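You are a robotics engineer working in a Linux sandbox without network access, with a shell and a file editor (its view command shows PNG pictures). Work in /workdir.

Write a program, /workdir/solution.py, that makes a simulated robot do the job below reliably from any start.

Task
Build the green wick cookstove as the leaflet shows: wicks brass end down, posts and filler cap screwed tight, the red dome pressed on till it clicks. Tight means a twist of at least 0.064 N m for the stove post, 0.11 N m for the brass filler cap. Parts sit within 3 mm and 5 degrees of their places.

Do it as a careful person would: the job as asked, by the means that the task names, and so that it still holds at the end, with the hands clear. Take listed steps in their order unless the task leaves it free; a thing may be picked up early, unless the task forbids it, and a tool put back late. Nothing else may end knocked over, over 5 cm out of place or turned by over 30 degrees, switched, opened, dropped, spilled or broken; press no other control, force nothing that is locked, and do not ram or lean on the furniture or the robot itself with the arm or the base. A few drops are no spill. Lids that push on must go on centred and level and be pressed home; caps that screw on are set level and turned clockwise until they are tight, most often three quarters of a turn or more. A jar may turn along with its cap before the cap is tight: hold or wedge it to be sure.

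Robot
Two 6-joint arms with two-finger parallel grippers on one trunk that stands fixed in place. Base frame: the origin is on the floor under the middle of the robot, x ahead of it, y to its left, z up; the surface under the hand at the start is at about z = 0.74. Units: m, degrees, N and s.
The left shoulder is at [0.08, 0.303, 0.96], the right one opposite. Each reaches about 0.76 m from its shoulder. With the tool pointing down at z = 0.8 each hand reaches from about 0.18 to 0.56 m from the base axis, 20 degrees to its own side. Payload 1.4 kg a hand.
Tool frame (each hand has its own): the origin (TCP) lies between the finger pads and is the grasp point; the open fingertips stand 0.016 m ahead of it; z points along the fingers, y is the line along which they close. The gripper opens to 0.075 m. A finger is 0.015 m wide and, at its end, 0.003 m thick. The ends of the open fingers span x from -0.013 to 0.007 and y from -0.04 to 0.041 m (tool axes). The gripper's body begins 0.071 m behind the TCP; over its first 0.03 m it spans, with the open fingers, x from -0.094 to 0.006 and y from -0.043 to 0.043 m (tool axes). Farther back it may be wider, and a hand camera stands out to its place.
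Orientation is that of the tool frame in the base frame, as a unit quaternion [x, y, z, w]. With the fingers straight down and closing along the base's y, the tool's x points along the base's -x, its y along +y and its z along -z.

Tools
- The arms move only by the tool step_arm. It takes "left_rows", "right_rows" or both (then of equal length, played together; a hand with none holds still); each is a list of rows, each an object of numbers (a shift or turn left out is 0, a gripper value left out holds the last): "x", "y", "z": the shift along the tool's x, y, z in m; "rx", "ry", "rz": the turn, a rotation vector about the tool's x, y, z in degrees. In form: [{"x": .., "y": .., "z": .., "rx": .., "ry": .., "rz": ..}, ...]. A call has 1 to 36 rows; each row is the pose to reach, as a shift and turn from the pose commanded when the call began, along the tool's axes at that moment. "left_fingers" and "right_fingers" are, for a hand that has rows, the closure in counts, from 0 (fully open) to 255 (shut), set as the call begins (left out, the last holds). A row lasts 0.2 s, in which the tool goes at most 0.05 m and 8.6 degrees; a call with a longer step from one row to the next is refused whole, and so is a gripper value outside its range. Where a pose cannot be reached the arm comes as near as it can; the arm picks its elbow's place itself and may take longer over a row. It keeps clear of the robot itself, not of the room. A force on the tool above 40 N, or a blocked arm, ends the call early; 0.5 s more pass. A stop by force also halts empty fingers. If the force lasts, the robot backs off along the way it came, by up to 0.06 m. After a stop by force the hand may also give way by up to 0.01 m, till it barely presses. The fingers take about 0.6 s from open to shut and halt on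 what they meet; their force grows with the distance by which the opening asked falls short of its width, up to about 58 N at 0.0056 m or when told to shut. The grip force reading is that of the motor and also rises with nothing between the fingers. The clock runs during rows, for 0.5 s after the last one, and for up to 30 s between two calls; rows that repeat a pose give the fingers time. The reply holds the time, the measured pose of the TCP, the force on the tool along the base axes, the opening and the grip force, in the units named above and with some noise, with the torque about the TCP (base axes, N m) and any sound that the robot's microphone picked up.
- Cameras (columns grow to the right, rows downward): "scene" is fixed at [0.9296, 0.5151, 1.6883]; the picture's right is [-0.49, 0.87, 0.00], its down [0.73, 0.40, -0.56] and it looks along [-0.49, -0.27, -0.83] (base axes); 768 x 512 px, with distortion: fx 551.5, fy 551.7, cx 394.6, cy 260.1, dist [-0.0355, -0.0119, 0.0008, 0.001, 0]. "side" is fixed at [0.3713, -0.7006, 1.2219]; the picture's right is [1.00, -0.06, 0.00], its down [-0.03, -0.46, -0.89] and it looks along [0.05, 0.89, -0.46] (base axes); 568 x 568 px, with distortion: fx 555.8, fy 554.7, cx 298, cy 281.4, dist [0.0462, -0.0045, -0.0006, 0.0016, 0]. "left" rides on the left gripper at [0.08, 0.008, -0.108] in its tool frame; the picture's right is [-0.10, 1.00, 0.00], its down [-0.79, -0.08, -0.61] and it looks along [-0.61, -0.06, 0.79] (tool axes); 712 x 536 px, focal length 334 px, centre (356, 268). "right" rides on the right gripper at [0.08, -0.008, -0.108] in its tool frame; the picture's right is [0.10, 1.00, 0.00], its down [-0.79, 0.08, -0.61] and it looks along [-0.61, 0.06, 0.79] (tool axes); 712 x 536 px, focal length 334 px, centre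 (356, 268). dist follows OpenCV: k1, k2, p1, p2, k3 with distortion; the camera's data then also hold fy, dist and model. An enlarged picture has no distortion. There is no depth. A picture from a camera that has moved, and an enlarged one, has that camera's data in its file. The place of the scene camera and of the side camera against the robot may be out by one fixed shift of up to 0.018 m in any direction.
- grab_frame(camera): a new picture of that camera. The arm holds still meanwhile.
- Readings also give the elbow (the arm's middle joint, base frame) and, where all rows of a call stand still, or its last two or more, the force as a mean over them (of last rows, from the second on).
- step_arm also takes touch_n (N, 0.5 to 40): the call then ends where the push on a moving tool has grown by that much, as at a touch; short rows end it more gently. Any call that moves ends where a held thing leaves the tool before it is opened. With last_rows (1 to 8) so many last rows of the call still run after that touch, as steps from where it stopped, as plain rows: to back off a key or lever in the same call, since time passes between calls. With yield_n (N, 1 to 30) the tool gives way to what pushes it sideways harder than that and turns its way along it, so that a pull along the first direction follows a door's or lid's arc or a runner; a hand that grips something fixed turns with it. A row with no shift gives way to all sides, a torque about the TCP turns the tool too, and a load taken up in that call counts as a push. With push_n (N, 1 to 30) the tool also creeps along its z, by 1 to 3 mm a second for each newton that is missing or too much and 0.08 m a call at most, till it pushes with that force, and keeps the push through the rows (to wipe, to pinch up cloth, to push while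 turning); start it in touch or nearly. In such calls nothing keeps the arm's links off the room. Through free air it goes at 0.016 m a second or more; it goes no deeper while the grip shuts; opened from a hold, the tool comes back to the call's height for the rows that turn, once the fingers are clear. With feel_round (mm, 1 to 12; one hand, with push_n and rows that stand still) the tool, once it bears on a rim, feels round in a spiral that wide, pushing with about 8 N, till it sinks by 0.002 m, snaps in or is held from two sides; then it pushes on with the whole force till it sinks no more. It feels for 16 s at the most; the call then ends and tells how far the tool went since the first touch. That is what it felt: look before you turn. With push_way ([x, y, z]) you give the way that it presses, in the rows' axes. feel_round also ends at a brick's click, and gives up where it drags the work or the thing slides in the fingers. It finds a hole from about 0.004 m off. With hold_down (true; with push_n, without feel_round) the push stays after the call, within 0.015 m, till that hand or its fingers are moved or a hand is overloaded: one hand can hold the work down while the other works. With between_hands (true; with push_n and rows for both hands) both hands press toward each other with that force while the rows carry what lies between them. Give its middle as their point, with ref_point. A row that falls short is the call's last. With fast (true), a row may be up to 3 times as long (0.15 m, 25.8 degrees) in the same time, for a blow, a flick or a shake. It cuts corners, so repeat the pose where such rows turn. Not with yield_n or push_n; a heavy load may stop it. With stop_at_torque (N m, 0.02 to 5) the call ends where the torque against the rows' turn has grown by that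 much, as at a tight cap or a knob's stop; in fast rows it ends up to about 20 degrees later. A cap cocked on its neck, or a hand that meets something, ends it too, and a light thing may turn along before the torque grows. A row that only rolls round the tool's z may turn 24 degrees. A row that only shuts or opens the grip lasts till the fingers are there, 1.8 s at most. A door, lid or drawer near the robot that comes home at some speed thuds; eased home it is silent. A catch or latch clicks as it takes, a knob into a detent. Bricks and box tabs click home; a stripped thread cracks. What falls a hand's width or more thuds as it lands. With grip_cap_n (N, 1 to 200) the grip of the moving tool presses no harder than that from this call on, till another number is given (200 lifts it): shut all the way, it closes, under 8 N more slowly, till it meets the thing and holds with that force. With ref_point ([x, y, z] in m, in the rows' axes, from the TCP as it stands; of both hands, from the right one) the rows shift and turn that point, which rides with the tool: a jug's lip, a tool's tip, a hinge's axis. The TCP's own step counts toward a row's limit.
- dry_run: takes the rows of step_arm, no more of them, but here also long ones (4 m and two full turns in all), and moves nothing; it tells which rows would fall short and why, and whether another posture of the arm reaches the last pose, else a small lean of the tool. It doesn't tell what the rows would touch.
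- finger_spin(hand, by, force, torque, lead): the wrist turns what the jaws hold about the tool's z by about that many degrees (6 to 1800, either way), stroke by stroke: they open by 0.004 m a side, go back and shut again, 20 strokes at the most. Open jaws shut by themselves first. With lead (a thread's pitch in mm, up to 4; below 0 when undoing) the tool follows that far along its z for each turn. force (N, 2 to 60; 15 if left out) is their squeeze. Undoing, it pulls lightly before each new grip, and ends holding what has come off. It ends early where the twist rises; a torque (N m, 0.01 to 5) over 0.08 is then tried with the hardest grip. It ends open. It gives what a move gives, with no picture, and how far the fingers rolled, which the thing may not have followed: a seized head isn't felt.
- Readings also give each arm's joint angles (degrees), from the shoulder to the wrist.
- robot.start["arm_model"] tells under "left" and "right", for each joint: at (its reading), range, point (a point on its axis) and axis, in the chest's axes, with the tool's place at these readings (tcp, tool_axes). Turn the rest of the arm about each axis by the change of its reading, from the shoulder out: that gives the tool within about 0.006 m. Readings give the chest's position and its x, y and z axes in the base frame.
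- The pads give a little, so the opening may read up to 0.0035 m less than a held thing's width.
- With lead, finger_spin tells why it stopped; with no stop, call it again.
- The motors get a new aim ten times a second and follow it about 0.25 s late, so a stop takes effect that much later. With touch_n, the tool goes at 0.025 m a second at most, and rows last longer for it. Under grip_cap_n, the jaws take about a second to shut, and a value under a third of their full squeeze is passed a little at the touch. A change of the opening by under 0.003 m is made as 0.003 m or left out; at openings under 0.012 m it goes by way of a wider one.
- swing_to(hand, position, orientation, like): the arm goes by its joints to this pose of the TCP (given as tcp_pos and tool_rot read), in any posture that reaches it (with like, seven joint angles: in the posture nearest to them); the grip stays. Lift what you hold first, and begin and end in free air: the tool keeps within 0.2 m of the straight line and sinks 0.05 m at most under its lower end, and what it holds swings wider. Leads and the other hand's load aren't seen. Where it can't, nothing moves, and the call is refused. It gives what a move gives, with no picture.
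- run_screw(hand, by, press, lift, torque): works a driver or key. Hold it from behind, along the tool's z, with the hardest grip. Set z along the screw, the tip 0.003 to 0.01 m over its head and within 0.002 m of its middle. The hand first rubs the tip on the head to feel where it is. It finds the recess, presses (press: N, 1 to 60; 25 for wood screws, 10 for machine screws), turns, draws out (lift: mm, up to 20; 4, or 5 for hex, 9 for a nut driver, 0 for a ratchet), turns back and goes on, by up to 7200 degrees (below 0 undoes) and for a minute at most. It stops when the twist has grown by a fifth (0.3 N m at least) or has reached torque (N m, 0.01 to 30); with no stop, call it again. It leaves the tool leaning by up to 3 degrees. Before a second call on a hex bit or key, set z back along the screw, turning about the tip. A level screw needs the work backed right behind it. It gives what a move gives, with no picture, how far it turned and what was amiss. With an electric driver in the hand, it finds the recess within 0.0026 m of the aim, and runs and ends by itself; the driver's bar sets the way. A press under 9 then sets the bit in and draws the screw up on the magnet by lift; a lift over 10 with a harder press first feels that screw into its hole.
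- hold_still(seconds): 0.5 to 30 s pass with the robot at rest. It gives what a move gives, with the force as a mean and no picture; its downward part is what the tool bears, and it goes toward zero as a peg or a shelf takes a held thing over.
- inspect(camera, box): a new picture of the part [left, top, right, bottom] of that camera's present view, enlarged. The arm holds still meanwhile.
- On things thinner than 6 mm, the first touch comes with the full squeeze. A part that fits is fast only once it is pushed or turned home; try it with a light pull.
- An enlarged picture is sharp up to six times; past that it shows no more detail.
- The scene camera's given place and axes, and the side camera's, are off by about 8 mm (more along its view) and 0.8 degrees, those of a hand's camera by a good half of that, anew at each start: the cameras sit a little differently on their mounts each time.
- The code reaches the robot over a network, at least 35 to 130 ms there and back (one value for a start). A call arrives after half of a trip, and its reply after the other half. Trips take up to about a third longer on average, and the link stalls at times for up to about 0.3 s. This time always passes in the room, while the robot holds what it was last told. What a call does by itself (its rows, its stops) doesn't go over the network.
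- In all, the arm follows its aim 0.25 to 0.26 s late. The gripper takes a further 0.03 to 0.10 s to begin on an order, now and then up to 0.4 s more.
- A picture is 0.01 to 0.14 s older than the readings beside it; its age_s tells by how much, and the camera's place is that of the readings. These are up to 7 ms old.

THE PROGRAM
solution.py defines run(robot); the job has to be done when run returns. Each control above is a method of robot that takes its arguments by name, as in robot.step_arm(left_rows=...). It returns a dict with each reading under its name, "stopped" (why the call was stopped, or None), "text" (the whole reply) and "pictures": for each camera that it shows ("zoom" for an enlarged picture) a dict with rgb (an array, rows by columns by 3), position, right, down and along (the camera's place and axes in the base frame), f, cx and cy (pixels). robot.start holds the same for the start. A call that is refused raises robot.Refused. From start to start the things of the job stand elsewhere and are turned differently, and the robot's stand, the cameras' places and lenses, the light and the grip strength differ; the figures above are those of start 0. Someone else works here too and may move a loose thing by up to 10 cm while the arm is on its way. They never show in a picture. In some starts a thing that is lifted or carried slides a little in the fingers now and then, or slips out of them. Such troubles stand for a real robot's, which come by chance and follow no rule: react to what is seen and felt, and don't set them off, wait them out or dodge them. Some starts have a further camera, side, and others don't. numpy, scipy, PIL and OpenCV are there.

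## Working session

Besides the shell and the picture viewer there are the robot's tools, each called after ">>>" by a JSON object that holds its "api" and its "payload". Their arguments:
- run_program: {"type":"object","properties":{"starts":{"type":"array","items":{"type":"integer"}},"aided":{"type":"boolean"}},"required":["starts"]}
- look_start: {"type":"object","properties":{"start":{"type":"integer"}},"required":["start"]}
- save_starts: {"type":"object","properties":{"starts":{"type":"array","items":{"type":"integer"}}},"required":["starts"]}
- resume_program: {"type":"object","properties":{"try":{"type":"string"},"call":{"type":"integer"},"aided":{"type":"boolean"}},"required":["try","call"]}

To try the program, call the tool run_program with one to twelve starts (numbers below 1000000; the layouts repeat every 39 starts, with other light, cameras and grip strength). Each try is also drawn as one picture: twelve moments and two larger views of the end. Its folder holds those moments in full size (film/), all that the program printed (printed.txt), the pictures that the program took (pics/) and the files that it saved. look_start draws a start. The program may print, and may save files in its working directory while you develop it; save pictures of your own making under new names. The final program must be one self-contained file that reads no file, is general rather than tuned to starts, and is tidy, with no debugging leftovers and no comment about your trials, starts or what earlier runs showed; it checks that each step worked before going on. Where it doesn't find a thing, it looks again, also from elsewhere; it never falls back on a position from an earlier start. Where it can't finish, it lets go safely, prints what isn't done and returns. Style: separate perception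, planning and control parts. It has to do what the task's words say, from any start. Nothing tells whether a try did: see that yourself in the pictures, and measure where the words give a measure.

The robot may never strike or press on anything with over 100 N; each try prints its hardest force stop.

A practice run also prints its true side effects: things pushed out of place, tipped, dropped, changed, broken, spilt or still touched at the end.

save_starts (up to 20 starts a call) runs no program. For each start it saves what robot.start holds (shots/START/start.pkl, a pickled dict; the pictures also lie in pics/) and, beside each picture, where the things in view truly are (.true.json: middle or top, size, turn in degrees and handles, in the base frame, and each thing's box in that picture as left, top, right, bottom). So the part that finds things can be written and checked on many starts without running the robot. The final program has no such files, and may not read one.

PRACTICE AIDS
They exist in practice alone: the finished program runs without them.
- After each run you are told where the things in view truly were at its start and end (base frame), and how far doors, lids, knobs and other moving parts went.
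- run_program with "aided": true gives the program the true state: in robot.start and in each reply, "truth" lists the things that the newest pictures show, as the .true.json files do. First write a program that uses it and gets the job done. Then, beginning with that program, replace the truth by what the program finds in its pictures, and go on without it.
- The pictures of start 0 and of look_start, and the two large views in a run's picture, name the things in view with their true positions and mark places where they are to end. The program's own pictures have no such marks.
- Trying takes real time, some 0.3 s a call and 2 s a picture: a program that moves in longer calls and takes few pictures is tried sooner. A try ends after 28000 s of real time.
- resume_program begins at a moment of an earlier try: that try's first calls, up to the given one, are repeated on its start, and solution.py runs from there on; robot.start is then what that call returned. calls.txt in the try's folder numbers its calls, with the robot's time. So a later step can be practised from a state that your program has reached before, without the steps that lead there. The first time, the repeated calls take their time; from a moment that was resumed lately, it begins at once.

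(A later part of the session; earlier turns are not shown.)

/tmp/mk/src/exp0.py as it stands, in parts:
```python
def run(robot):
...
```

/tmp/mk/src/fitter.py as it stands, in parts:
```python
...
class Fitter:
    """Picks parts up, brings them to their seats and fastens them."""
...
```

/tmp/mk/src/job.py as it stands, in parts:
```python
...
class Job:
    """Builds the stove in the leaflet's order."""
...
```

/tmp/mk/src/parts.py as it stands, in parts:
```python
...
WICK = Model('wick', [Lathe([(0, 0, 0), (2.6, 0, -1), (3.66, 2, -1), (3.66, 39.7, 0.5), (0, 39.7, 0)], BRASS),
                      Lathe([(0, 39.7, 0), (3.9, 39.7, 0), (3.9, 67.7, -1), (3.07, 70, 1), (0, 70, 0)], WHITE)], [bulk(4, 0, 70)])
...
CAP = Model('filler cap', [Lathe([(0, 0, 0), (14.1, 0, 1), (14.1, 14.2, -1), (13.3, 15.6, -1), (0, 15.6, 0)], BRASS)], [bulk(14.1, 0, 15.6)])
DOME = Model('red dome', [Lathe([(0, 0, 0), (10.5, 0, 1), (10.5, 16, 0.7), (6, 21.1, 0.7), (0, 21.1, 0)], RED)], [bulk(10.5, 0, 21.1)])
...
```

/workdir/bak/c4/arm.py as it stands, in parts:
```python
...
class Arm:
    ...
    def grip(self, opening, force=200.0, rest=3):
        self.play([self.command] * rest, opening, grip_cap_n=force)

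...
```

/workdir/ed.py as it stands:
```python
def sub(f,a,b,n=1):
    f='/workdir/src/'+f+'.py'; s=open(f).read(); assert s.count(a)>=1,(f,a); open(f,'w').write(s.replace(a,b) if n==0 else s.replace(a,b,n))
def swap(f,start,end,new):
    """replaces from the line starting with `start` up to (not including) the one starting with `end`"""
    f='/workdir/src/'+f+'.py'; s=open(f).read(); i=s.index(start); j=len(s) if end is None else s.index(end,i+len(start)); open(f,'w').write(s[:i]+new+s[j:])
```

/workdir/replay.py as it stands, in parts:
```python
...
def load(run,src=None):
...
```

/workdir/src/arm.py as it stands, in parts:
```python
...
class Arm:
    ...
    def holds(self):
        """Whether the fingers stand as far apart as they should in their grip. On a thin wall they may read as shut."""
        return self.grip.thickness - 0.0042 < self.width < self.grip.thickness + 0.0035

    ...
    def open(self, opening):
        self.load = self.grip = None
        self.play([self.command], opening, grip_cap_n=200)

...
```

>>> {"api": "run_program", "payload": {"starts": [5,6,9,10,11,12,15,17], "aided": true}}

```text
start 5: the program ran to its end; ended at 62 s after 41 calls; force stops 1, the hardest at 40 N; side effects: none; picture: runs/030_start5/film.png
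truly, at the start (base frame, m): green stove tank middle [0.505, 0.045, 0.792], turned -88.0 degrees; stove wick middle [0.332, 0.355, 0.783], turned -102.0 degrees; stove wick middle [0.325, 0.32, 0.783], turned -102.0 degrees; stove wick middle [0.317, 0.285, 0.783], turned -102.0 degrees; stove wick middle [0.31, 0.25, 0.783], turned -102.0 degrees; stove wick middle [0.371, 0.347, 0.783], turned -102.0 degrees; stove wick middle [0.364, 0.312, 0.783], turned -102.0 degrees; stove wick middle [0.356, 0.277, 0.783], turned -102.0 degrees; stove wick middle [0.349, 0.241, 0.783], turned -102.0 degrees; inner burner sleeve middle [0.374, 0.513, 0.772], turned 151.0 degrees; outer burner sleeve middle [0.535, 0.418, 0.78], turned 48.0 degrees; green heat shield middle [0.543, 0.256, 0.787], turned -109.0 degrees; flame spreader middle [0.328, 0.11, 0.754], turned -88.0 degrees; black pot ring middle [0.573, -0.266, 0.752], turned -85.0 degrees; stove post middle [0.314, -0.172, 0.826], turned -94.0 degrees; stove post middle [0.311, -0.216, 0.826], turned -94.0 degrees
truly, at the end (base frame, m): green stove tank middle [0.505, 0.045, 0.792], turned -88.0 degrees; stove wick middle [0.332, 0.355, 0.783], turned -102.0 degrees; stove wick middle [0.325, 0.32, 0.783], turned -102.0 degrees; stove wick middle [0.317, 0.285, 0.783], turned -102.0 degrees; stove wick middle [0.31, 0.25, 0.783], turned -102.0 degrees; stove wick middle [0.371, 0.347, 0.783], turned -102.0 degrees; stove wick middle [0.364, 0.312, 0.783], turned -102.0 degrees; stove wick middle [0.356, 0.277, 0.783], turned -102.0 degrees; stove wick middle [0.349, 0.241, 0.783], turned -102.0 degrees; inner burner sleeve middle [0.374, 0.513, 0.772], turned 151.0 degrees; outer burner sleeve middle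 [0.626, 0.396, 0.786], turned 84.0 degrees; green heat shield middle [0.549, 0.255, 0.787], turned -99.0 degrees; flame spreader middle [0.328, 0.11, 0.754], turned -88.0 degrees; black pot ring middle [0.573, -0.266, 0.752], turned -85.0 degrees; stove post middle [0.314, -0.172, 0.826], turned -94.0 degrees; stove post middle [0.311, -0.216, 0.826], turned -94.0 degrees

start 6: the program ran to its end; ended at 62 s after 41 calls; force stops 0; side effects: none; picture: runs/030_start6/film.png
truly, at the start (base frame, m): green stove tank middle [0.583, 0.152, 0.792], turned 95.0 degrees; stove wick middle [0.397, 0.452, 0.783], turned -111.0 degrees; stove wick middle [0.384, 0.418, 0.783], turned -111.0 degrees; stove wick middle [0.371, 0.385, 0.783], turned -111.0 degrees; stove wick middle [0.358, 0.351, 0.783], turned -111.0 degrees; stove wick middle [0.435, 0.438, 0.783], turned -111.0 degrees; stove wick middle [0.421, 0.404, 0.783], turned -111.0 degrees; stove wick middle [0.408, 0.37, 0.783], turned -111.0 degrees; stove wick middle [0.395, 0.337, 0.783], turned -111.0 degrees; inner burner sleeve middle [0.395, 0.61, 0.772], turned 67.0 degrees; outer burner sleeve middle [0.544, 0.609, 0.78], turned 104.0 degrees; green heat shield middle [0.61, 0.391, 0.787], turned 25.0 degrees; flame spreader middle [0.361, 0.239, 0.754], turned 62.0 degrees; black pot ring middle [0.582, -0.182, 0.752], turned -44.0 degrees; stove post middle [0.364, 0.006, 0.826], turned -88.0 degrees; stove post middle [0.366, -0.039, 0.826], turned -88.0 degrees
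truly, at the end (base frame, m): green stove tank middle [0.583, 0.152, 0.792], turned 95.0 degrees; stove wick middle [0.397, 0.452, 0.783], turned -111.0 degrees; stove wick middle [0.384, 0.418, 0.783], turned -111.0 degrees; stove wick middle [0.371, 0.385, 0.783], turned -111.0 degrees; stove wick middle [0.358, 0.351, 0.783], turned -111.0 degrees; stove wick middle [0.435, 0.438, 0.783], turned -111.0 degrees; stove wick middle [0.421, 0.404, 0.783], turned -111.0 degrees; stove wick middle [0.408, 0.37, 0.783], turned -111.0 degrees; stove wick middle [0.395, 0.337, 0.783], turned -111.0 degrees; inner burner sleeve middle [0.395, 0.61, 0.772], turned 67.0 degrees; outer burner sleeve middle [0.544, 0.603, 0.78], turned 94.0 degrees; green heat shield middle [0.623, 0.373, 0.787], turned 29.0 degrees; flame spreader middle [0.361, 0.239, 0.754], turned 62.0 degrees; black pot ring middle [0.582, -0.182, 0.752], turned -44.0 degrees; stove post middle [0.364, 0.006, 0.826], turned -88.0 degrees; stove post middle [0.366, -0.039, 0.826], turned -88.0 degrees

start 9: the program ran to its end; ended at 62 s after 41 calls; force stops 0; side effects: none; picture: runs/030_start9/film.png
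truly, at the start (base frame, m): green stove tank middle [0.596, 0.005, 0.792], turned -82.0 degrees; stove wick middle [0.444, 0.289, 0.783], turned -88.0 degrees; stove wick middle [0.445, 0.253, 0.783], turned -88.0 degrees; stove wick middle [0.447, 0.217, 0.783], turned -88.0 degrees; stove wick middle [0.448, 0.181, 0.783], turned -88.0 degrees; stove wick middle [0.484, 0.29, 0.783], turned -88.0 degrees; stove wick middle [0.485, 0.254, 0.783], turned -88.0 degrees; stove wick middle [0.487, 0.218, 0.783], turned -88.0 degrees; stove wick middle [0.488, 0.182, 0.783], turned -88.0 degrees; inner burner sleeve middle [0.443, 0.392, 0.772], turned -140.0 degrees; outer burner sleeve middle [0.589, 0.487, 0.78], turned -128.0 degrees; green heat shield middle [0.623, 0.268, 0.787], turned 66.0 degrees; flame spreader middle [0.406, 0.009, 0.754], turned -140.0 degrees; black pot ring middle [0.662, -0.286, 0.752], turned -172.0 degrees; stove post middle [0.445, -0.284, 0.826], turned -88.0 degrees; stove post middle [0.447, -0.329, 0.826], turned -88.0 degrees
truly, at the end (base frame, m): green stove tank middle [0.596, 0.005, 0.792], turned -82.0 degrees; stove wick middle [0.444, 0.289, 0.783], turned -88.0 degrees; stove wick middle [0.445, 0.253, 0.783], turned -88.0 degrees; stove wick middle [0.447, 0.217, 0.783], turned -88.0 degrees; stove wick middle [0.448, 0.181, 0.783], turned -88.0 degrees; stove wick middle [0.484, 0.29, 0.783], turned -88.0 degrees; stove wick middle [0.485, 0.254, 0.783], turned -88.0 degrees; stove wick middle [0.487, 0.218, 0.783], turned -88.0 degrees; stove wick middle [0.488, 0.182, 0.783], turned -88.0 degrees; inner burner sleeve middle [0.439, 0.39, 0.772], turned -137.0 degrees; outer burner sleeve middle [0.488,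 0.511, 0.786], turned -64.0 degrees; green heat shield middle [0.633, 0.275, 0.787], turned 74.0 degrees; flame spreader middle [0.406, 0.009, 0.754], turned -140.0 degrees; black pot ring middle [0.662, -0.286, 0.752], turned -172.0 degrees; stove post middle [0.445, -0.284, 0.826], turned -88.0 degrees; stove post middle [0.447, -0.329, 0.826], turned -88.0 degrees

start 10: the program ran to its end; ended at 61 s after 41 calls; force stops 0; side effects: none; picture: runs/030_start10/film.png
truly, at the start (base frame, m): green stove tank middle [0.531, 0.157, 0.792], turned -180.0 degrees; stove wick middle [0.326, 0.421, 0.783], turned -66.0 degrees; stove wick middle [0.34, 0.389, 0.783], turned -66.0 degrees; stove wick middle [0.355, 0.356, 0.783], turned -66.0 degrees; stove wick middle [0.37, 0.323, 0.783], turned -66.0 degrees; stove wick middle [0.362, 0.438, 0.783], turned -66.0 degrees; stove wick middle [0.377, 0.405, 0.783], turned -66.0 degrees; stove wick middle [0.392, 0.372, 0.783], turned -66.0 degrees; stove wick middle [0.406, 0.339, 0.783], turned -66.0 degrees; inner burner sleeve middle [0.383, 0.616, 0.772], turned 28.0 degrees; outer burner sleeve middle [0.543, 0.6, 0.78], turned -44.0 degrees; green heat shield middle [0.544, 0.41, 0.787], turned 141.0 degrees; flame spreader middle [0.347, 0.244, 0.754], turned -84.0 degrees; black pot ring middle [0.665, -0.15, 0.752], turned 74.0 degrees; stove post middle [0.318, -0.136, 0.826], turned -81.0 degrees; stove post middle [0.325, -0.18, 0.826], turned -81.0 degrees
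truly, at the end (base frame, m): green stove tank middle [0.531, 0.157, 0.792], turned -180.0 degrees; stove wick middle [0.326, 0.421, 0.783], turned -66.0 degrees; stove wick middle [0.34, 0.389, 0.783], turned -66.0 degrees; stove wick middle [0.355, 0.356, 0.783], turned -66.0 degrees; stove wick middle [0.37, 0.323, 0.783], turned -66.0 degrees; stove wick middle [0.362, 0.438, 0.783], turned -66.0 degrees; stove wick middle [0.377, 0.405, 0.783], turned -66.0 degrees; stove wick middle [0.392, 0.372, 0.783], turned -66.0 degrees; stove wick middle [0.406, 0.339, 0.783], turned -66.0 degrees; inner burner sleeve middle [0.383, 0.616, 0.772], turned 28.0 degrees; outer burner sleeve middle [0.557, 0.584, 0.78], turned -42.0 degrees; green heat shield middle [0.55, 0.4, 0.787], turned 135.0 degrees; flame spreader middle [0.347, 0.244, 0.754], turned -84.0 degrees; black pot ring middle [0.665, -0.15, 0.752], turned 74.0 degrees; stove post middle [0.318, -0.136, 0.826], turned -81.0 degrees; stove post middle [0.325, -0.18, 0.826], turned -81.0 degrees

start 11: the program ran to its end; ended at 62 s after 41 calls; force stops 0; side effects: none; picture: runs/030_start11/film.png
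truly, at the start (base frame, m): green stove tank middle [0.517, 0.04, 0.792], turned -82.0 degrees; stove wick middle [0.391, 0.35, 0.783], turned -108.0 degrees; stove wick middle [0.38, 0.316, 0.783], turned -108.0 degrees; stove wick middle [0.368, 0.282, 0.783], turned -108.0 degrees; stove wick middle [0.357, 0.248, 0.783], turned -108.0 degrees; stove wick middle [0.429, 0.338, 0.783], turned -108.0 degrees; stove wick middle [0.417, 0.303, 0.783], turned -108.0 degrees; stove wick middle [0.406, 0.269, 0.783], turned -108.0 degrees; stove wick middle [0.395, 0.235, 0.783], turned -108.0 degrees; inner burner sleeve middle [0.357, 0.437, 0.772], turned 13.0 degrees; outer burner sleeve middle [0.546, 0.426, 0.78], turned -106.0 degrees; green heat shield middle [0.595, 0.266, 0.787], turned -175.0 degrees; flame spreader middle [0.326, 0.047, 0.754], turned 58.0 degrees; black pot ring middle [0.558, -0.279, 0.752], turned -59.0 degrees; stove post middle [0.319, -0.222, 0.826], turned -87.0 degrees; stove post middle [0.321, -0.266, 0.826], turned -87.0 degrees
truly, at the end (base frame, m): green stove tank middle [0.517, 0.04, 0.792], turned -82.0 degrees; stove wick middle [0.391, 0.35, 0.783], turned -108.0 degrees; stove wick middle [0.38, 0.316, 0.783], turned -108.0 degrees; stove wick middle [0.368, 0.282, 0.783], turned -108.0 degrees; stove wick middle [0.357, 0.248, 0.783], turned -108.0 degrees; stove wick middle [0.429, 0.338, 0.783], turned -108.0 degrees; stove wick middle [0.417, 0.303, 0.783], turned -108.0 degrees; stove wick middle [0.406, 0.269, 0.783], turned -108.0 degrees; stove wick middle [0.395, 0.235, 0.783], turned -108.0 degrees; inner burner sleeve middle [0.357, 0.437, 0.772], turned 13.0 degrees; outer burner sleeve middle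 [0.554, 0.424, 0.78], turned -96.0 degrees; green heat shield middle [0.594, 0.257, 0.787], turned 172.0 degrees; flame spreader middle [0.326, 0.047, 0.754], turned 58.0 degrees; black pot ring middle [0.558, -0.279, 0.752], turned -59.0 degrees; stove post middle [0.319, -0.222, 0.826], turned -87.0 degrees; stove post middle [0.321, -0.266, 0.826], turned -87.0 degrees

start 12: the program ran to its end; ended at 60 s after 41 calls; force stops 0; side effects: none; picture: runs/030_start12/film.png
truly, at the start (base frame, m): green stove tank middle [0.561, 0.082, 0.792], turned -97.0 degrees; stove wick middle [0.463, 0.369, 0.783], turned -115.0 degrees; stove wick middle [0.448, 0.336, 0.783], turned -115.0 degrees; stove wick middle [0.432, 0.304, 0.783], turned -115.0 degrees; stove wick middle [0.417, 0.271, 0.783], turned -115.0 degrees; stove wick middle [0.499, 0.352, 0.783], turned -115.0 degrees; stove wick middle [0.484, 0.319, 0.783], turned -115.0 degrees; stove wick middle [0.469, 0.287, 0.783], turned -115.0 degrees; stove wick middle [0.453, 0.254, 0.783], turned -115.0 degrees; inner burner sleeve middle [0.44, 0.458, 0.772], turned -100.0 degrees; outer burner sleeve middle [0.616, 0.489, 0.78], turned 45.0 degrees; green heat shield middle [0.682, 0.321, 0.787], turned -124.0 degrees; flame spreader middle [0.38, 0.014, 0.754], turned 76.0 degrees; black pot ring middle [0.668, -0.223, 0.752], turned 65.0 degrees; stove post middle [0.404, -0.103, 0.826], turned -112.0 degrees; stove post middle [0.387, -0.145, 0.826], turned -112.0 degrees
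truly, at the end (base frame, m): green stove tank middle [0.561, 0.082, 0.792], turned -97.0 degrees; stove wick middle [0.463, 0.369, 0.783], turned -115.0 degrees; stove wick middle [0.448, 0.336, 0.783], turned -115.0 degrees; stove wick middle [0.432, 0.304, 0.783], turned -115.0 degrees; stove wick middle [0.417, 0.271, 0.783], turned -115.0 degrees; stove wick middle [0.499, 0.352, 0.783], turned -115.0 degrees; stove wick middle [0.484, 0.319, 0.783], turned -115.0 degrees; stove wick middle [0.469, 0.287, 0.783], turned -115.0 degrees; stove wick middle [0.453, 0.254, 0.783], turned -115.0 degrees; inner burner sleeve middle [0.44, 0.458, 0.772], turned -100.0 degrees; outer burner sleeve middle [0.617, 0.473, 0.78], turned 44.0 degrees; green heat shield middle [0.672, 0.317, 0.787], turned -158.0 degrees; flame spreader middle [0.38, 0.014, 0.754], turned 76.0 degrees; black pot ring middle [0.668, -0.223, 0.752], turned 65.0 degrees; stove post middle [0.404, -0.103, 0.826], turned -112.0 degrees; stove post middle [0.387, -0.145, 0.826], turned -112.0 degrees

start 15: the program ran to its end; ended at 60 s after 41 calls; force stops 0; side effects: none; picture: runs/030_start15/film.png
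truly, at the start (base frame, m): green stove tank middle [0.532, 0.123, 0.792], turned -170.0 degrees; stove wick middle [0.306, 0.436, 0.783], turned -90.0 degrees; stove wick middle [0.306, 0.4, 0.783], turned -90.0 degrees; stove wick middle [0.306, 0.364, 0.783], turned -90.0 degrees; stove wick middle [0.306, 0.328, 0.783], turned -90.0 degrees; stove wick middle [0.346, 0.436, 0.783], turned -90.0 degrees; stove wick middle [0.346, 0.4, 0.783], turned -90.0 degrees; stove wick middle [0.346, 0.364, 0.783], turned -90.0 degrees; stove wick middle [0.346, 0.328, 0.783], turned -90.0 degrees; inner burner sleeve middle [0.388, 0.622, 0.772], turned 74.0 degrees; outer burner sleeve middle [0.562, 0.601, 0.78], turned -31.0 degrees; green heat shield middle [0.571, 0.358, 0.787], turned 179.0 degrees; flame spreader middle [0.323, 0.257, 0.754], turned -92.0 degrees; black pot ring middle [0.586, -0.201, 0.752], turned -42.0 degrees; stove post middle [0.312, -0.103, 0.826], turned -80.0 degrees; stove post middle [0.32, -0.147, 0.826], turned -80.0 degrees
truly, at the end (base frame, m): green stove tank middle [0.532, 0.123, 0.792], turned -170.0 degrees; stove wick middle [0.306, 0.436, 0.783], turned -90.0 degrees; stove wick middle [0.306, 0.4, 0.783], turned -90.0 degrees; stove wick middle [0.306, 0.364, 0.783], turned -90.0 degrees; stove wick middle [0.306, 0.328, 0.783], turned -90.0 degrees; stove wick middle [0.346, 0.436, 0.783], turned -90.0 degrees; stove wick middle [0.346, 0.4, 0.783], turned -90.0 degrees; stove wick middle [0.346, 0.364, 0.783], turned -90.0 degrees; stove wick middle [0.346, 0.328, 0.783], turned -90.0 degrees; inner burner sleeve middle [0.388, 0.622, 0.772], turned 74.0 degrees; outer burner sleeve middle [0.568, 0.594, 0.78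], turned -30.0 degrees; green heat shield middle [0.578, 0.353, 0.787], turned 179.0 degrees; flame spreader middle [0.323, 0.257, 0.754], turned -92.0 degrees; black pot ring middle [0.586, -0.201, 0.752], turned -42.0 degrees; stove post middle [0.312, -0.103, 0.826], turned -80.0 degrees; stove post middle [0.32, -0.147, 0.826], turned -80.0 degrees

start 17: the program ran to its end; ended at 60 s after 41 calls; force stops 0; side effects: none; picture: runs/030_start17/film.png
truly, at the start (base frame, m): green stove tank middle [0.522, 0.083, 0.792], turned -87.0 degrees; stove wick middle [0.341, 0.396, 0.783], turned -95.0 degrees; stove wick middle [0.338, 0.36, 0.783], turned -95.0 degrees; stove wick middle [0.335, 0.324, 0.783], turned -95.0 degrees; stove wick middle [0.332, 0.288, 0.783], turned -95.0 degrees; stove wick middle [0.381, 0.392, 0.783], turned -95.0 degrees; stove wick middle [0.378, 0.357, 0.783], turned -95.0 degrees; stove wick middle [0.374, 0.321, 0.783], turned -95.0 degrees; stove wick middle [0.371, 0.285, 0.783], turned -95.0 degrees; inner burner sleeve middle [0.452, 0.482, 0.772], turned -47.0 degrees; outer burner sleeve middle [0.61, 0.526, 0.78], turned -132.0 degrees; green heat shield middle [0.525, 0.358, 0.787], turned 4.0 degrees; flame spreader middle [0.3, 0.181, 0.754], turned 177.0 degrees; black pot ring middle [0.554, -0.27, 0.752], turned -86.0 degrees; stove post middle [0.312, -0.107, 0.826], turned -81.0 degrees; stove post middle [0.319, -0.151, 0.826], turned -81.0 degrees
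truly, at the end (base frame, m): green stove tank middle [0.522, 0.083, 0.792], turned -87.0 degrees; stove wick middle [0.341, 0.396, 0.783], turned -95.0 degrees; stove wick middle [0.338, 0.36, 0.783], turned -95.0 degrees; stove wick middle [0.335, 0.324, 0.783], turned -95.0 degrees; stove wick middle [0.332, 0.288, 0.783], turned -95.0 degrees; stove wick middle [0.381, 0.392, 0.783], turned -95.0 degrees; stove wick middle [0.378, 0.357, 0.783], turned -95.0 degrees; stove wick middle [0.374, 0.321, 0.783], turned -95.0 degrees; stove wick middle [0.371, 0.285, 0.783], turned -95.0 degrees; inner burner sleeve middle [0.452, 0.482, 0.772], turned -47.0 degrees; outer burner sleeve middle [0.614, 0.512, 0.78], turned -136.0 degrees; green heat shield middle [0.537, 0.345, 0.787], turned -10.0 degrees; flame spreader middle [0.3, 0.181, 0.754], turned 177.0 degrees; black pot ring middle [0.554, -0.27, 0.752], turned -86.0 degrees; stove post middle [0.312, -0.107, 0.826], turned -81.0 degrees; stove post middle [0.319, -0.151, 0.826], turned -81.0 degrees
```

```bash
cd /workdir && for r in 5 9; do echo == $r; cut -c1-330 runs/030_start$r/dev.txt; done; for r in 6 10 11 12 15 17; do echo == $r; grep -v " off " runs/030_start$r/dev.txt | sed 's/None \[\] (array//' | cut -c1-60 | paste - - | tr -s ' '; done
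```

```text
== 5
shield up w0.8 None [] (array([ 10.52, -58.83,  41.62]), 1)
shield back w0.8 None [] (array([ 10.79, -57.39,  42.14]), 1)
shield off w50.4 None [] (array([ 55.85, -59.05, 161.44]), 0)
outer up w0.0 None [] (array([-13.76, -70.24, 167.02]), 90)
outer back w0.0 None [] (array([-11.41, -67.81, 171.69]), 90)
outer off w50.5 None [] (array([-16.75, -68.93, 166.08]), 90)
shield up w1.4 None [] (array([ 13.59, -59.54,  38.94]), 1)
shield back w1.4 None [] (array([ 14.19, -58.54,  40.34]), 1)
shield off w49.6 None [] (array([ 54.89, -57.5 , 158.54]), 0)
outer up w0.0 None ['stops so far: 1, the hardest at 40 N'] (array([ 76.33, -42.05, 133.87]), 90)
outer back w0.0 None ['stops so far: 1, the hardest at 40 N'] (array([ 80.06, -40.63, 138.52]), 90)
outer off w50.4 None ['stops so far: 1, the hardest at 40 N'] (array([ 76.09, -73.03, 133.6 ]), 90)
== 9
shield up w1.1 None [] (array([ 18.99, -59.25,  37.72]), 1)
shield back w1.1 None [] (array([ 19.44, -58.69,  38.81]), 2)
shield off w49.7 None [] (array([ 87.33, -60.1 , 145.01]), 0)
outer up w0.0 None [] (array([146.75,   5.11, 100.7 ]), 90)
outer back w0.0 None [] (array([147.98,   2.88,  98.51]), 90)
outer off w50.2 None [] (array([148.  ,   4.28,  98.01]), 90)
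shield up w2.0 None [] (array([ 17.73, -59.24,  37.21]), 1)
shield back w2.0 None [] (array([ 18.49, -59.05,  38.99]), 2)
shield off w50.2 None [] (array([ 86.43, -60.25, 146.22]), 0)
outer up w0.0 None [] (array([ 56.74, 110.48, 145.81]), 90)
outer back w0.0 None [] (array([ 57.93, 111.01, 147.55]), 90)
outer off w49.7 None [] (array([ 54.92, 111.86, 143.96]), 90)
== 6
shield up w0.0 stopped in row 7 (left hand): the held thing 	shield back w0.0 ([ 80.97, -63.4 , 152.6 ]), 0)
outer up w1.6 ([18.65, 46.39, 31.93]), 1)	outer back w1.6 ([17.94, 45.93, 32.14]), 1)
shield up w1.2 ([ 19.05, -60.62, 38.16]), 1)	shield back w1.2 ([ 19.18, -59.79, 38.84]), 1)
outer up w2.3 ([17.28, 47.19, 28.46]), 1)	outer back w2.3 ([16.18, 45.55, 28.15]), 1)
== 10
shield up w2.2 ([14.86, 56.98, 42.98]), 1)	shield back w2.2 ([15.05, 54.75, 44.03]), 2)
outer up w1.6 ([ 15.84, -50.13, 32.67]), 4)	outer back w1.6 ([ 16.09, -50.74, 32.39]), 4)
shield up w2.6 ([12.16, 56.74, 41.51]), 0)	shield back w2.6 ([12.87, 56.92, 40.76]), 1)
outer up w2.6 ([18.84, 42.2 , 31.92]), 1)	outer back w2.6 ([18.26, 39.88, 33.65]), 2)
== 11
shield up w2.0 ([10.09, 59.1 , 36.85]), 4)	shield back w2.0 ([11.13, 60.57, 36.46]), 3)
outer up w1.7 ([ 11.83, -48.56, 41.02]), 1)	outer back w1.3 ([ 13.64, -48.73, 41.71]), 1)
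shield up w0.7 ([13.73, 58.81, 39.02]), 2)	shield back w0.7 ([14.16, 60. , 38.22]), 2)
outer up w2.6 ([ 10.04, -47.91, 34.68]), 1)	outer back w2.6 ([ 9.69, -49.41, 34.25]), 0)
== 12
shield up w3.4 ([29.25, 56.06, 23.27]), 2)	shield back w3.4 ([42.49, 56.66, 28.17]), 0)
outer up w2.7 ([22.01, 40.12, 24.55]), 4)	outer back w2.7 ([29.84, 37.37, 29.41]), 4)
shield up w3.0 ([ 37.87, -59.57, 33.9 ]), 3)	shield back w3.0 ([ 58.01, -57.35, 45.09]), 5)
outer up w2.7 ([ 32.54, -47.58, 32.61]), 2)	outer back w2.7 ([ 51.81, -45.98, 42.98]), 4)
== 15
shield up w2.3 ([10.43, 59.29, 37.84]), 2)	shield back w2.3 ([ 9.48, 58.1 , 37.86]), 1)
outer up w2.8 ([ 23.33, -48.65, 29.69]), 1)	outer back w2.8 ([ 23.27, -50.2 , 29.98]), 1)
shield up w2.3 ([ 15.72, -60.4 , 40.5 ]), 0)	shield back w2.3 ([ 16.29, -61.26, 40.32]), 0)
outer up w2.8 ([ 22.95, -48.12, 30.82]), 0)	outer back w2.8 ([ 23.42, -48.95, 30.63]), 0)
== 17
shield up w2.3 ([ 6.96, 57.66, 40.41]), 1)	shield back w2.3 ([ 7.33, 58.91, 40.19]), 0)
outer up w2.1 ([18.51, 42.09, 26.07]), 1)	outer back w2.1 ([18.28, 42.25, 27.19]), 1)
shield up w1.2 ([10.47, 57.57, 39.78]), 1)	shield back w1.2 ([ 9.88, 58.76, 38.49]), 0)
outer up w2.1 ([20.1 , 40.98, 29.49]), 1)	outer back w2.1 ([20.77, 41.38, 28.68]), 1)
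```

View /workdir/runs/030_start9/film.png

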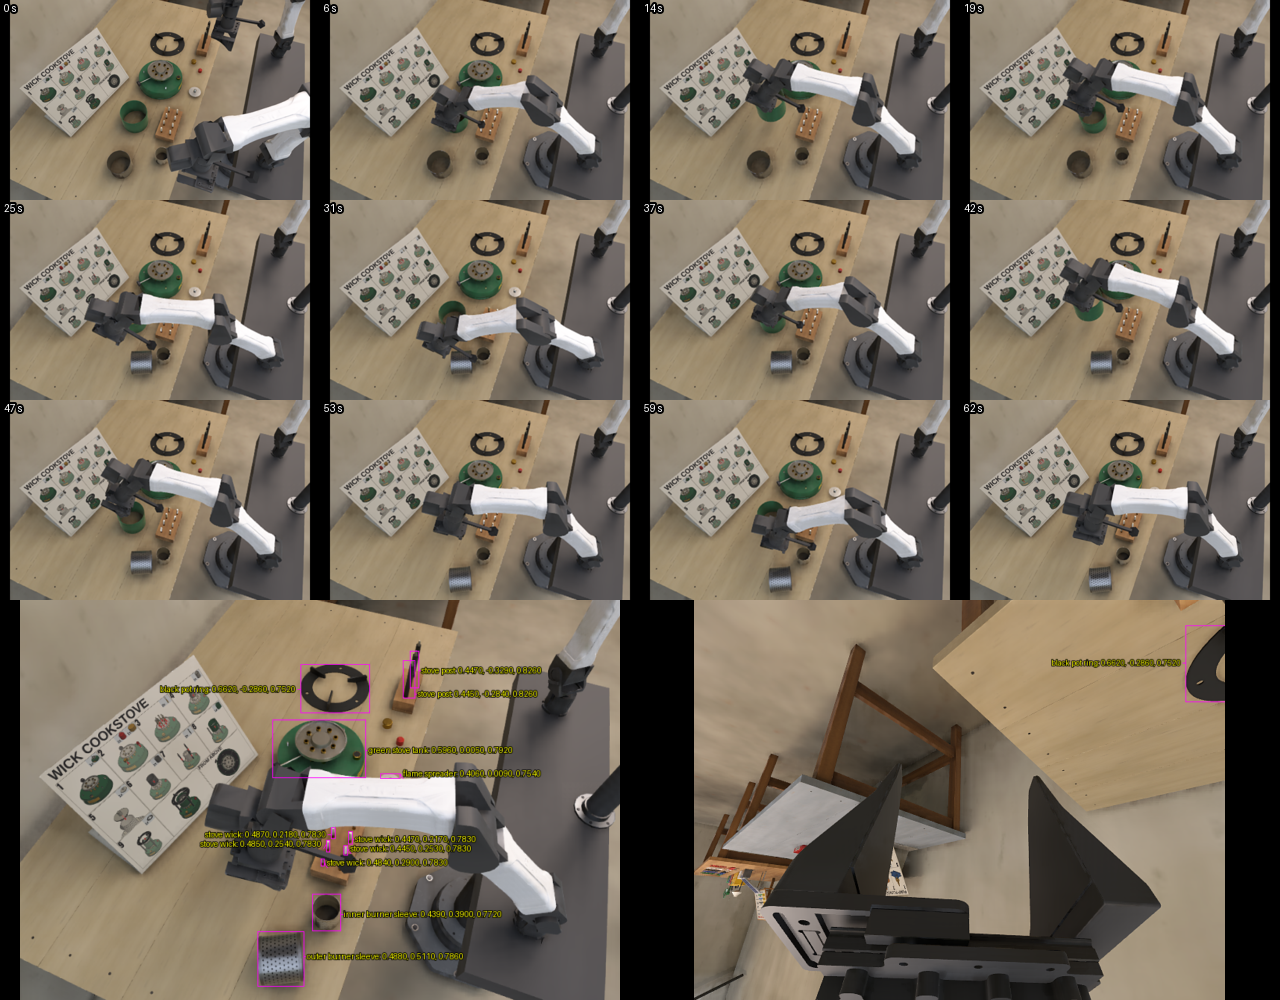

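```bash
cd /workdir && head -3 runs/030_start6/dev.txt | cut -c1-400; python - <<'EOF'
import pickle,numpy as np
np.set_printoptions(precision=1,suppress=True,linewidth=200)
for s,N in ((6,8),(12,41)):
    log=[l for l in pickle.load(open(f'runs/030_start{s}/log.pkl','rb')) if l[0]!='note']
    for i,(n,k,r,p) in enumerate(log[:N]):
        if n=='step_arm' and 'left_rows' in k: print(s,i+1,len(k['left_rows']),r['clock'],np.array(r['left_tcp_pos'])*1e3,r['left_grip_width'],r['left_grasp_force'],r['left_wrist_force'])
        elif n=='grab_frame': print('      ',[(t['name'][:11],t['centre'],t['tilt']) for t in r['truth'] if 'shield' in t['name'] or 'outer' in t['name']])
EOF
ls runs/030_start12/pics | head -30 | tr '\n' ' '; cat mont.py
```

```text
shield up w0.0 stopped in row 7 (left hand): the held thing left the tool; the commanded pose is now the measured one ['heard: thud', 'stopped in row 7 (left hand): the held thing left the tool; the commanded pose is now the measured one'] (array([ 81.07, -62.33, 152.33]), 1)
shield back w0.0 None [] (array([ 80.97, -63.4 , 152.6 ]), 0)
shield off w50.1 None [] (array([ 82.66, -88.11, 149.41]), 0)
6 2 11 6.6 [581.5 441.3 831.8] 0.0499 0.1 [0.2, -0.1, 0.6]
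6 3 4 8.4 [581.6 442.  830.9] 0.0023 54.1 [-1.7, -0.4, 1.3]
6 4 7 10.6 [581.5 443.  961.8] 0.0 41.3 [-2.9, -0.8, -1.3]
       [('outer burne', [0.544, 0.609, 0.78], 0), ('green heat ', [0.613, 0.39, 0.789], 1)]
6 6 13 14.0 [580.3 444.8 959.6] 0.0 41.4 [0.5, 0.9, 0.8]
       [('outer burne', [0.544, 0.609, 0.78], 0), ('green heat ', [0.613, 0.39, 0.787], 0)]
6 8 7 16.2 [580.6 444.2 831.7] 0.0 41.5 [-1.1, 0.2, -0.5]
12 2 16 7.1 [669.9 264.3 826.8] 0.0502 0.3 [-2.0, -0.3, 1.6]
12 3 4 8.9 [670.1 264.7 825.7] 0.0034 49.9 [1.3, -0.7, 3.2]
12 4 7 10.9 [668.9 262.9 952.1] 0.0034 49.8 [-3.8, -0.2, -4.0]
       [('outer burne', [0.616, 0.489, 0.78], 0), ('green heat ', [0.673, 0.319, 0.915], 2)]
12 6 13 14.1 [668.7 260.5 951. ] 0.0034 49.9 [-3.8, -0.5, -4.1]
       [('outer burne', [0.616, 0.489, 0.78], 0), ('green heat ', [0.667, 0.318, 0.901], 0)]
12 8 7 16.2 [666.1 263.2 825.1] 0.0034 49.8 [1.1, -1.0, 5.6]
12 9 1 17.4 [670.5 263.6 826.1] 0.0498 0.0 [1.9, 0.3, 0.1]
12 10 3 18.5 [671.  262.8 957.3] 0.0498 0.1 [-4.2, 0.6, -1.3]
       [('outer burne', [0.616, 0.489, 0.78], 0), ('green heat ', [0.673, 0.318, 0.787], 0)]
12 12 9 21.1 [624.1 446.1 814.9] 0.0498 0.1 [-0.3, 0.1, 0.0]
12 13 4 22.9 [624.  446.4 814.2] 0.0027 50.1 [0.9, 0.3, 5.2]
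12 14 7 24.8 [623.6 443.9 941.5] 0.0027 49.5 [-3.2, -0.8, -2.8]
       [('outer burne', [0.613, 0.483, 0.909], 4), ('green heat ', [0.673, 0.318, 0.787], 0)]
12 16 13 28.1 [623.4 442.3 940.2] 0.0027 49.8 [-3.3, -0.7, -2.7]
       [('outer burne', [0.61, 0.478, 0.899], 4), ('green heat ', [0.673, 0.318, 0.787], 0)]
12 18 7 30.1 [623.2 443.3 814.2] 0.0027 49.9 [-0.2, -0.6, 0.7]
12 19 1 31.5 [623.8 445.1 811.6] 0.0498 0.1 [-0.6, -0.2, 0.5]
12 20 3 32.7 [625.  443.3 940.9] 0.0498 0.1 [-4.6, -0.4, 0.2]
       [('outer burne', [0.616, 0.478, 0.78], 0), ('green heat ', [0.673, 0.318, 0.787], 0)]
12 22 7 34.8 [653.4 374.9 828.8] 0.0498 0.1 [0.3, -1.3, 1.6]
12 23 4 36.6 [653.  374.7 827.6] 0.003 50.4 [-2.0, 0.3, 1.0]
12 24 7 38.6 [650.6 375.2 951.9] 0.003 50.4 [-3.8, -0.9, -4.5]
       [('outer burne', [0.616, 0.478, 0.78], 0), ('green heat ', [0.663, 0.317, 0.901], 3)]
12 26 13 41.8 [653.5 374.4 957.5] 0.003 50.2 [-3.4, -1.0, -3.3]
       [('outer burne', [0.616, 0.478, 0.78], 0), ('green heat ', [0.658, 0.316, 0.885], 5)]
12 28 7 43.9 [650.7 376.2 828.7] 0.003 50.1 [-1.5, -0.2, 1.5]
12 29 1 45.0 [652.4 376.3 828.4] 0.0505 0.0 [-3.0, -0.8, 0.9]
12 30 3 46.2 [655.1 374.  958.2] 0.0505 0.1 [-3.2, 0.3, -1.3]
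       [('outer burne', [0.616, 0.478, 0.78], 0), ('green heat ', [0.672, 0.317, 0.787], 0)]
12 32 9 48.8 [586.7 516.7 814.6] 0.0505 0.1 [-0.1, -1.1, 0.4]
12 33 4 50.5 [586.6 516.8 814.2] 0.0027 49.7 [1.5, 0.0, 2.6]
12 34 7 52.5 [585.6 514.8 943.3] 0.0027 49.9 [-4.0, -2.4, -2.4]
       [('outer burne', [0.608, 0.472, 0.898], 2), ('green heat ', [0.672, 0.317, 0.787], 0)]
12 36 13 55.8 [590.4 516.1 946.4] 0.0027 50.5 [-3.5, -1.9, -1.6]
       [('outer burne', [0.604, 0.468, 0.882], 4), ('green heat ', [0.672, 0.317, 0.787], 0)]
12 38 7 57.9 [585.4 515.5 814.8] 0.0027 50.4 [0.7, -0.5, 2.5]
12 39 1 59.0 [587.6 516.1 814.5] 0.0498 0.1 [-2.1, -1.6, 0.0]
12 40 3 60.2 [589.4 513.7 947.2] 0.0498 0.0 [-2.9, -1.1, -0.2]
       [('outer burne', [0.617, 0.473, 0.78], 0), ('green heat ', [0.672, 0.317, 0.787], 0)]
000_left.json 000_left.png 000_right.json 000_right.png 000_scene.json 000_scene.png 000_side.json 000_side.png 006_left.json 006_left.png 009_left.json 009_left.png 013_left.json 013_left.png 018_left.json 018_left.png 021_left.json 021_left.png 025_left.json 025_left.png 030_left.json 030_left.png 033_left.json 033_left.png 037_left.json 037_left.png 042_left.json 042_left.png 045_left.json 045_left.png import sys
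from PIL import Image, ImageDraw
def mont(files,out,cols=3,w=712,h=536):
    W=Image.new('RGB',(w*cols,h*((len(files)+cols-1)//cols)))
    for j,f in enumerate(files):
        im=Image.open(f).convert('RGB') if isinstance(f,str) else Image.fromarray(f)
        s=min(w/im.width,h/im.height); im=im.resize((int(im.width*s),int(im.height*s)),Image.LANCZOS)
        if isinstance(f,str): ImageDraw.Draw(im).text((3,3),f.split('/')[-1],fill=(255,255,0))
        W.paste(im,(j%cols*w,j//cols*h))
    W.save(out)
if __name__=='__main__':
    mont(sys.argv[5:],sys.argv[1],int(sys.argv[2]),int(sys.argv[3]),int(sys.argv[4]))
```

```bash
cd /workdir
python - <<'EOF'
from ed import *
sub('arm','''        return self.grip.thickness - 0.0042 < self.width < self.grip.thickness + 0.0035''','''        return self.grip.thickness - 0.0042 < self.width < self.grip.thickness + 0.0035 and 'left the tool' not in self.text''')
EOF
cat > src/exp23.py <<'EOF'
def test(robot):
    job = Job(robot)
    Job.to_do = lambda self: [DOME, CAP, WICK, WICK, WICK][len(self.done):]
    Fitter.tighten = lambda *a: None
    job.run()
EOF
python build.py devrec exp0 exp23
```

```text
2303 solution.py
```

>>> {"api": "run_program", "payload": {"starts": [6,12], "aided": true}}

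```text
start 6: the program ran to its end; ended at 402 s after 310 calls; force stops 0; side effects: none; picture: runs/031_start6/film.png
truly, at the start (base frame, m): green stove tank middle [0.583, 0.152, 0.792], turned 95.0 degrees; stove wick middle [0.397, 0.452, 0.783], turned -111.0 degrees; stove wick middle [0.384, 0.418, 0.783], turned -111.0 degrees; stove wick middle [0.371, 0.385, 0.783], turned -111.0 degrees; stove wick middle [0.358, 0.351, 0.783], turned -111.0 degrees; stove wick middle [0.435, 0.438, 0.783], turned -111.0 degrees; stove wick middle [0.421, 0.404, 0.783], turned -111.0 degrees; stove wick middle [0.408, 0.37, 0.783], turned -111.0 degrees; stove wick middle [0.395, 0.337, 0.783], turned -111.0 degrees; inner burner sleeve middle [0.395, 0.61, 0.772], turned 67.0 degrees; outer burner sleeve middle [0.544, 0.609, 0.78], turned 104.0 degrees; green heat shield middle [0.61, 0.391, 0.787], turned 25.0 degrees; flame spreader middle [0.361, 0.239, 0.754], turned 62.0 degrees; black pot ring middle [0.582, -0.182, 0.752], turned -44.0 degrees; stove post middle [0.364, 0.006, 0.826], turned -88.0 degrees; stove post middle [0.366, -0.039, 0.826], turned -88.0 degrees
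truly, at the end (base frame, m): green stove tank middle [0.437, 0.149, 0.792], turned 145.0 degrees; stove wick middle [0.397, 0.452, 0.783], turned -111.0 degrees; stove wick middle [0.384, 0.418, 0.783], turned -111.0 degrees; stove wick middle [0.457, 0.117, 0.83], turned -155.0 degrees; stove wick middle [0.473, 0.14, 0.83], turned -145.0 degrees; stove wick middle [0.435, 0.437, 0.783], turned -111.0 degrees; stove wick middle [0.421, 0.404, 0.783], turned -111.0 degrees; stove wick middle [0.408, 0.37, 0.783], turned -111.0 degrees; stove wick middle [0.469, 0.169, 0.83], turned -125.0 degrees; inner burner sleeve middle [0.395, 0.61, 0.772], turned 67.0 degrees; outer burner sleeve middle [0.544, 0.609, 0.78], turned 104.0 degrees; green heat shield middle [0.61, 0.392, 0.787], turned 24.0 degrees; flame spreader middle [0.485, -0.032, 0.754], turned 47.0 degrees; black pot ring middle [0.582, -0.182, 0.752], turned -44.0 degrees; stove post middle [0.364, 0.006, 0.826], turned -88.0 degrees; stove post middle [0.366, -0.039, 0.826], turned -88.0 degrees

start 12: the program ran to its end; ended at 359 s after 280 calls; force stops 0; side effects: none; picture: runs/031_start12/film.png
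truly, at the start (base frame, m): green stove tank middle [0.561, 0.082, 0.792], turned -97.0 degrees; stove wick middle [0.463, 0.369, 0.783], turned -115.0 degrees; stove wick middle [0.448, 0.336, 0.783], turned -115.0 degrees; stove wick middle [0.432, 0.304, 0.783], turned -115.0 degrees; stove wick middle [0.417, 0.271, 0.783], turned -115.0 degrees; stove wick middle [0.499, 0.352, 0.783], turned -115.0 degrees; stove wick middle [0.484, 0.319, 0.783], turned -115.0 degrees; stove wick middle [0.469, 0.287, 0.783], turned -115.0 degrees; stove wick middle [0.453, 0.254, 0.783], turned -115.0 degrees; inner burner sleeve middle [0.44, 0.458, 0.772], turned -100.0 degrees; outer burner sleeve middle [0.616, 0.489, 0.78], turned 45.0 degrees; green heat shield middle [0.682, 0.321, 0.787], turned -124.0 degrees; flame spreader middle [0.38, 0.014, 0.754], turned 76.0 degrees; black pot ring middle [0.668, -0.223, 0.752], turned 65.0 degrees; stove post middle [0.404, -0.103, 0.826], turned -112.0 degrees; stove post middle [0.387, -0.145, 0.826], turned -112.0 degrees
truly, at the end (base frame, m): green stove tank middle [0.45, 0.044, 0.792], turned -128.0 degrees; stove wick middle [0.463, 0.369, 0.783], turned -115.0 degrees; stove wick middle [0.483, 0.063, 0.83], turned -148.0 degrees; stove wick middle [0.469, 0.011, 0.83], turned -148.0 degrees; stove wick middle [0.486, 0.034, 0.83], turned -138.0 degrees; stove wick middle [0.499, 0.352, 0.783], turned -115.0 degrees; stove wick middle [0.484, 0.319, 0.783], turned -115.0 degrees; stove wick middle [0.468, 0.287, 0.783], turned -115.0 degrees; stove wick middle [0.453, 0.254, 0.783], turned -115.0 degrees; inner burner sleeve middle [0.44, 0.458, 0.772], turned -100.0 degrees; outer burner sleeve middle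 [0.616, 0.489, 0.78], turned 45.0 degrees; green heat shield middle [0.682, 0.321, 0.787], turned -124.0 degrees; flame spreader middle [0.47, -0.286, 0.754], turned 28.0 degrees; black pot ring middle [0.668, -0.223, 0.752], turned 65.0 degrees; stove post middle [0.404, -0.103, 0.826], turned -112.0 degrees; stove post middle [0.387, -0.145, 0.826], turned -112.0 degrees
```

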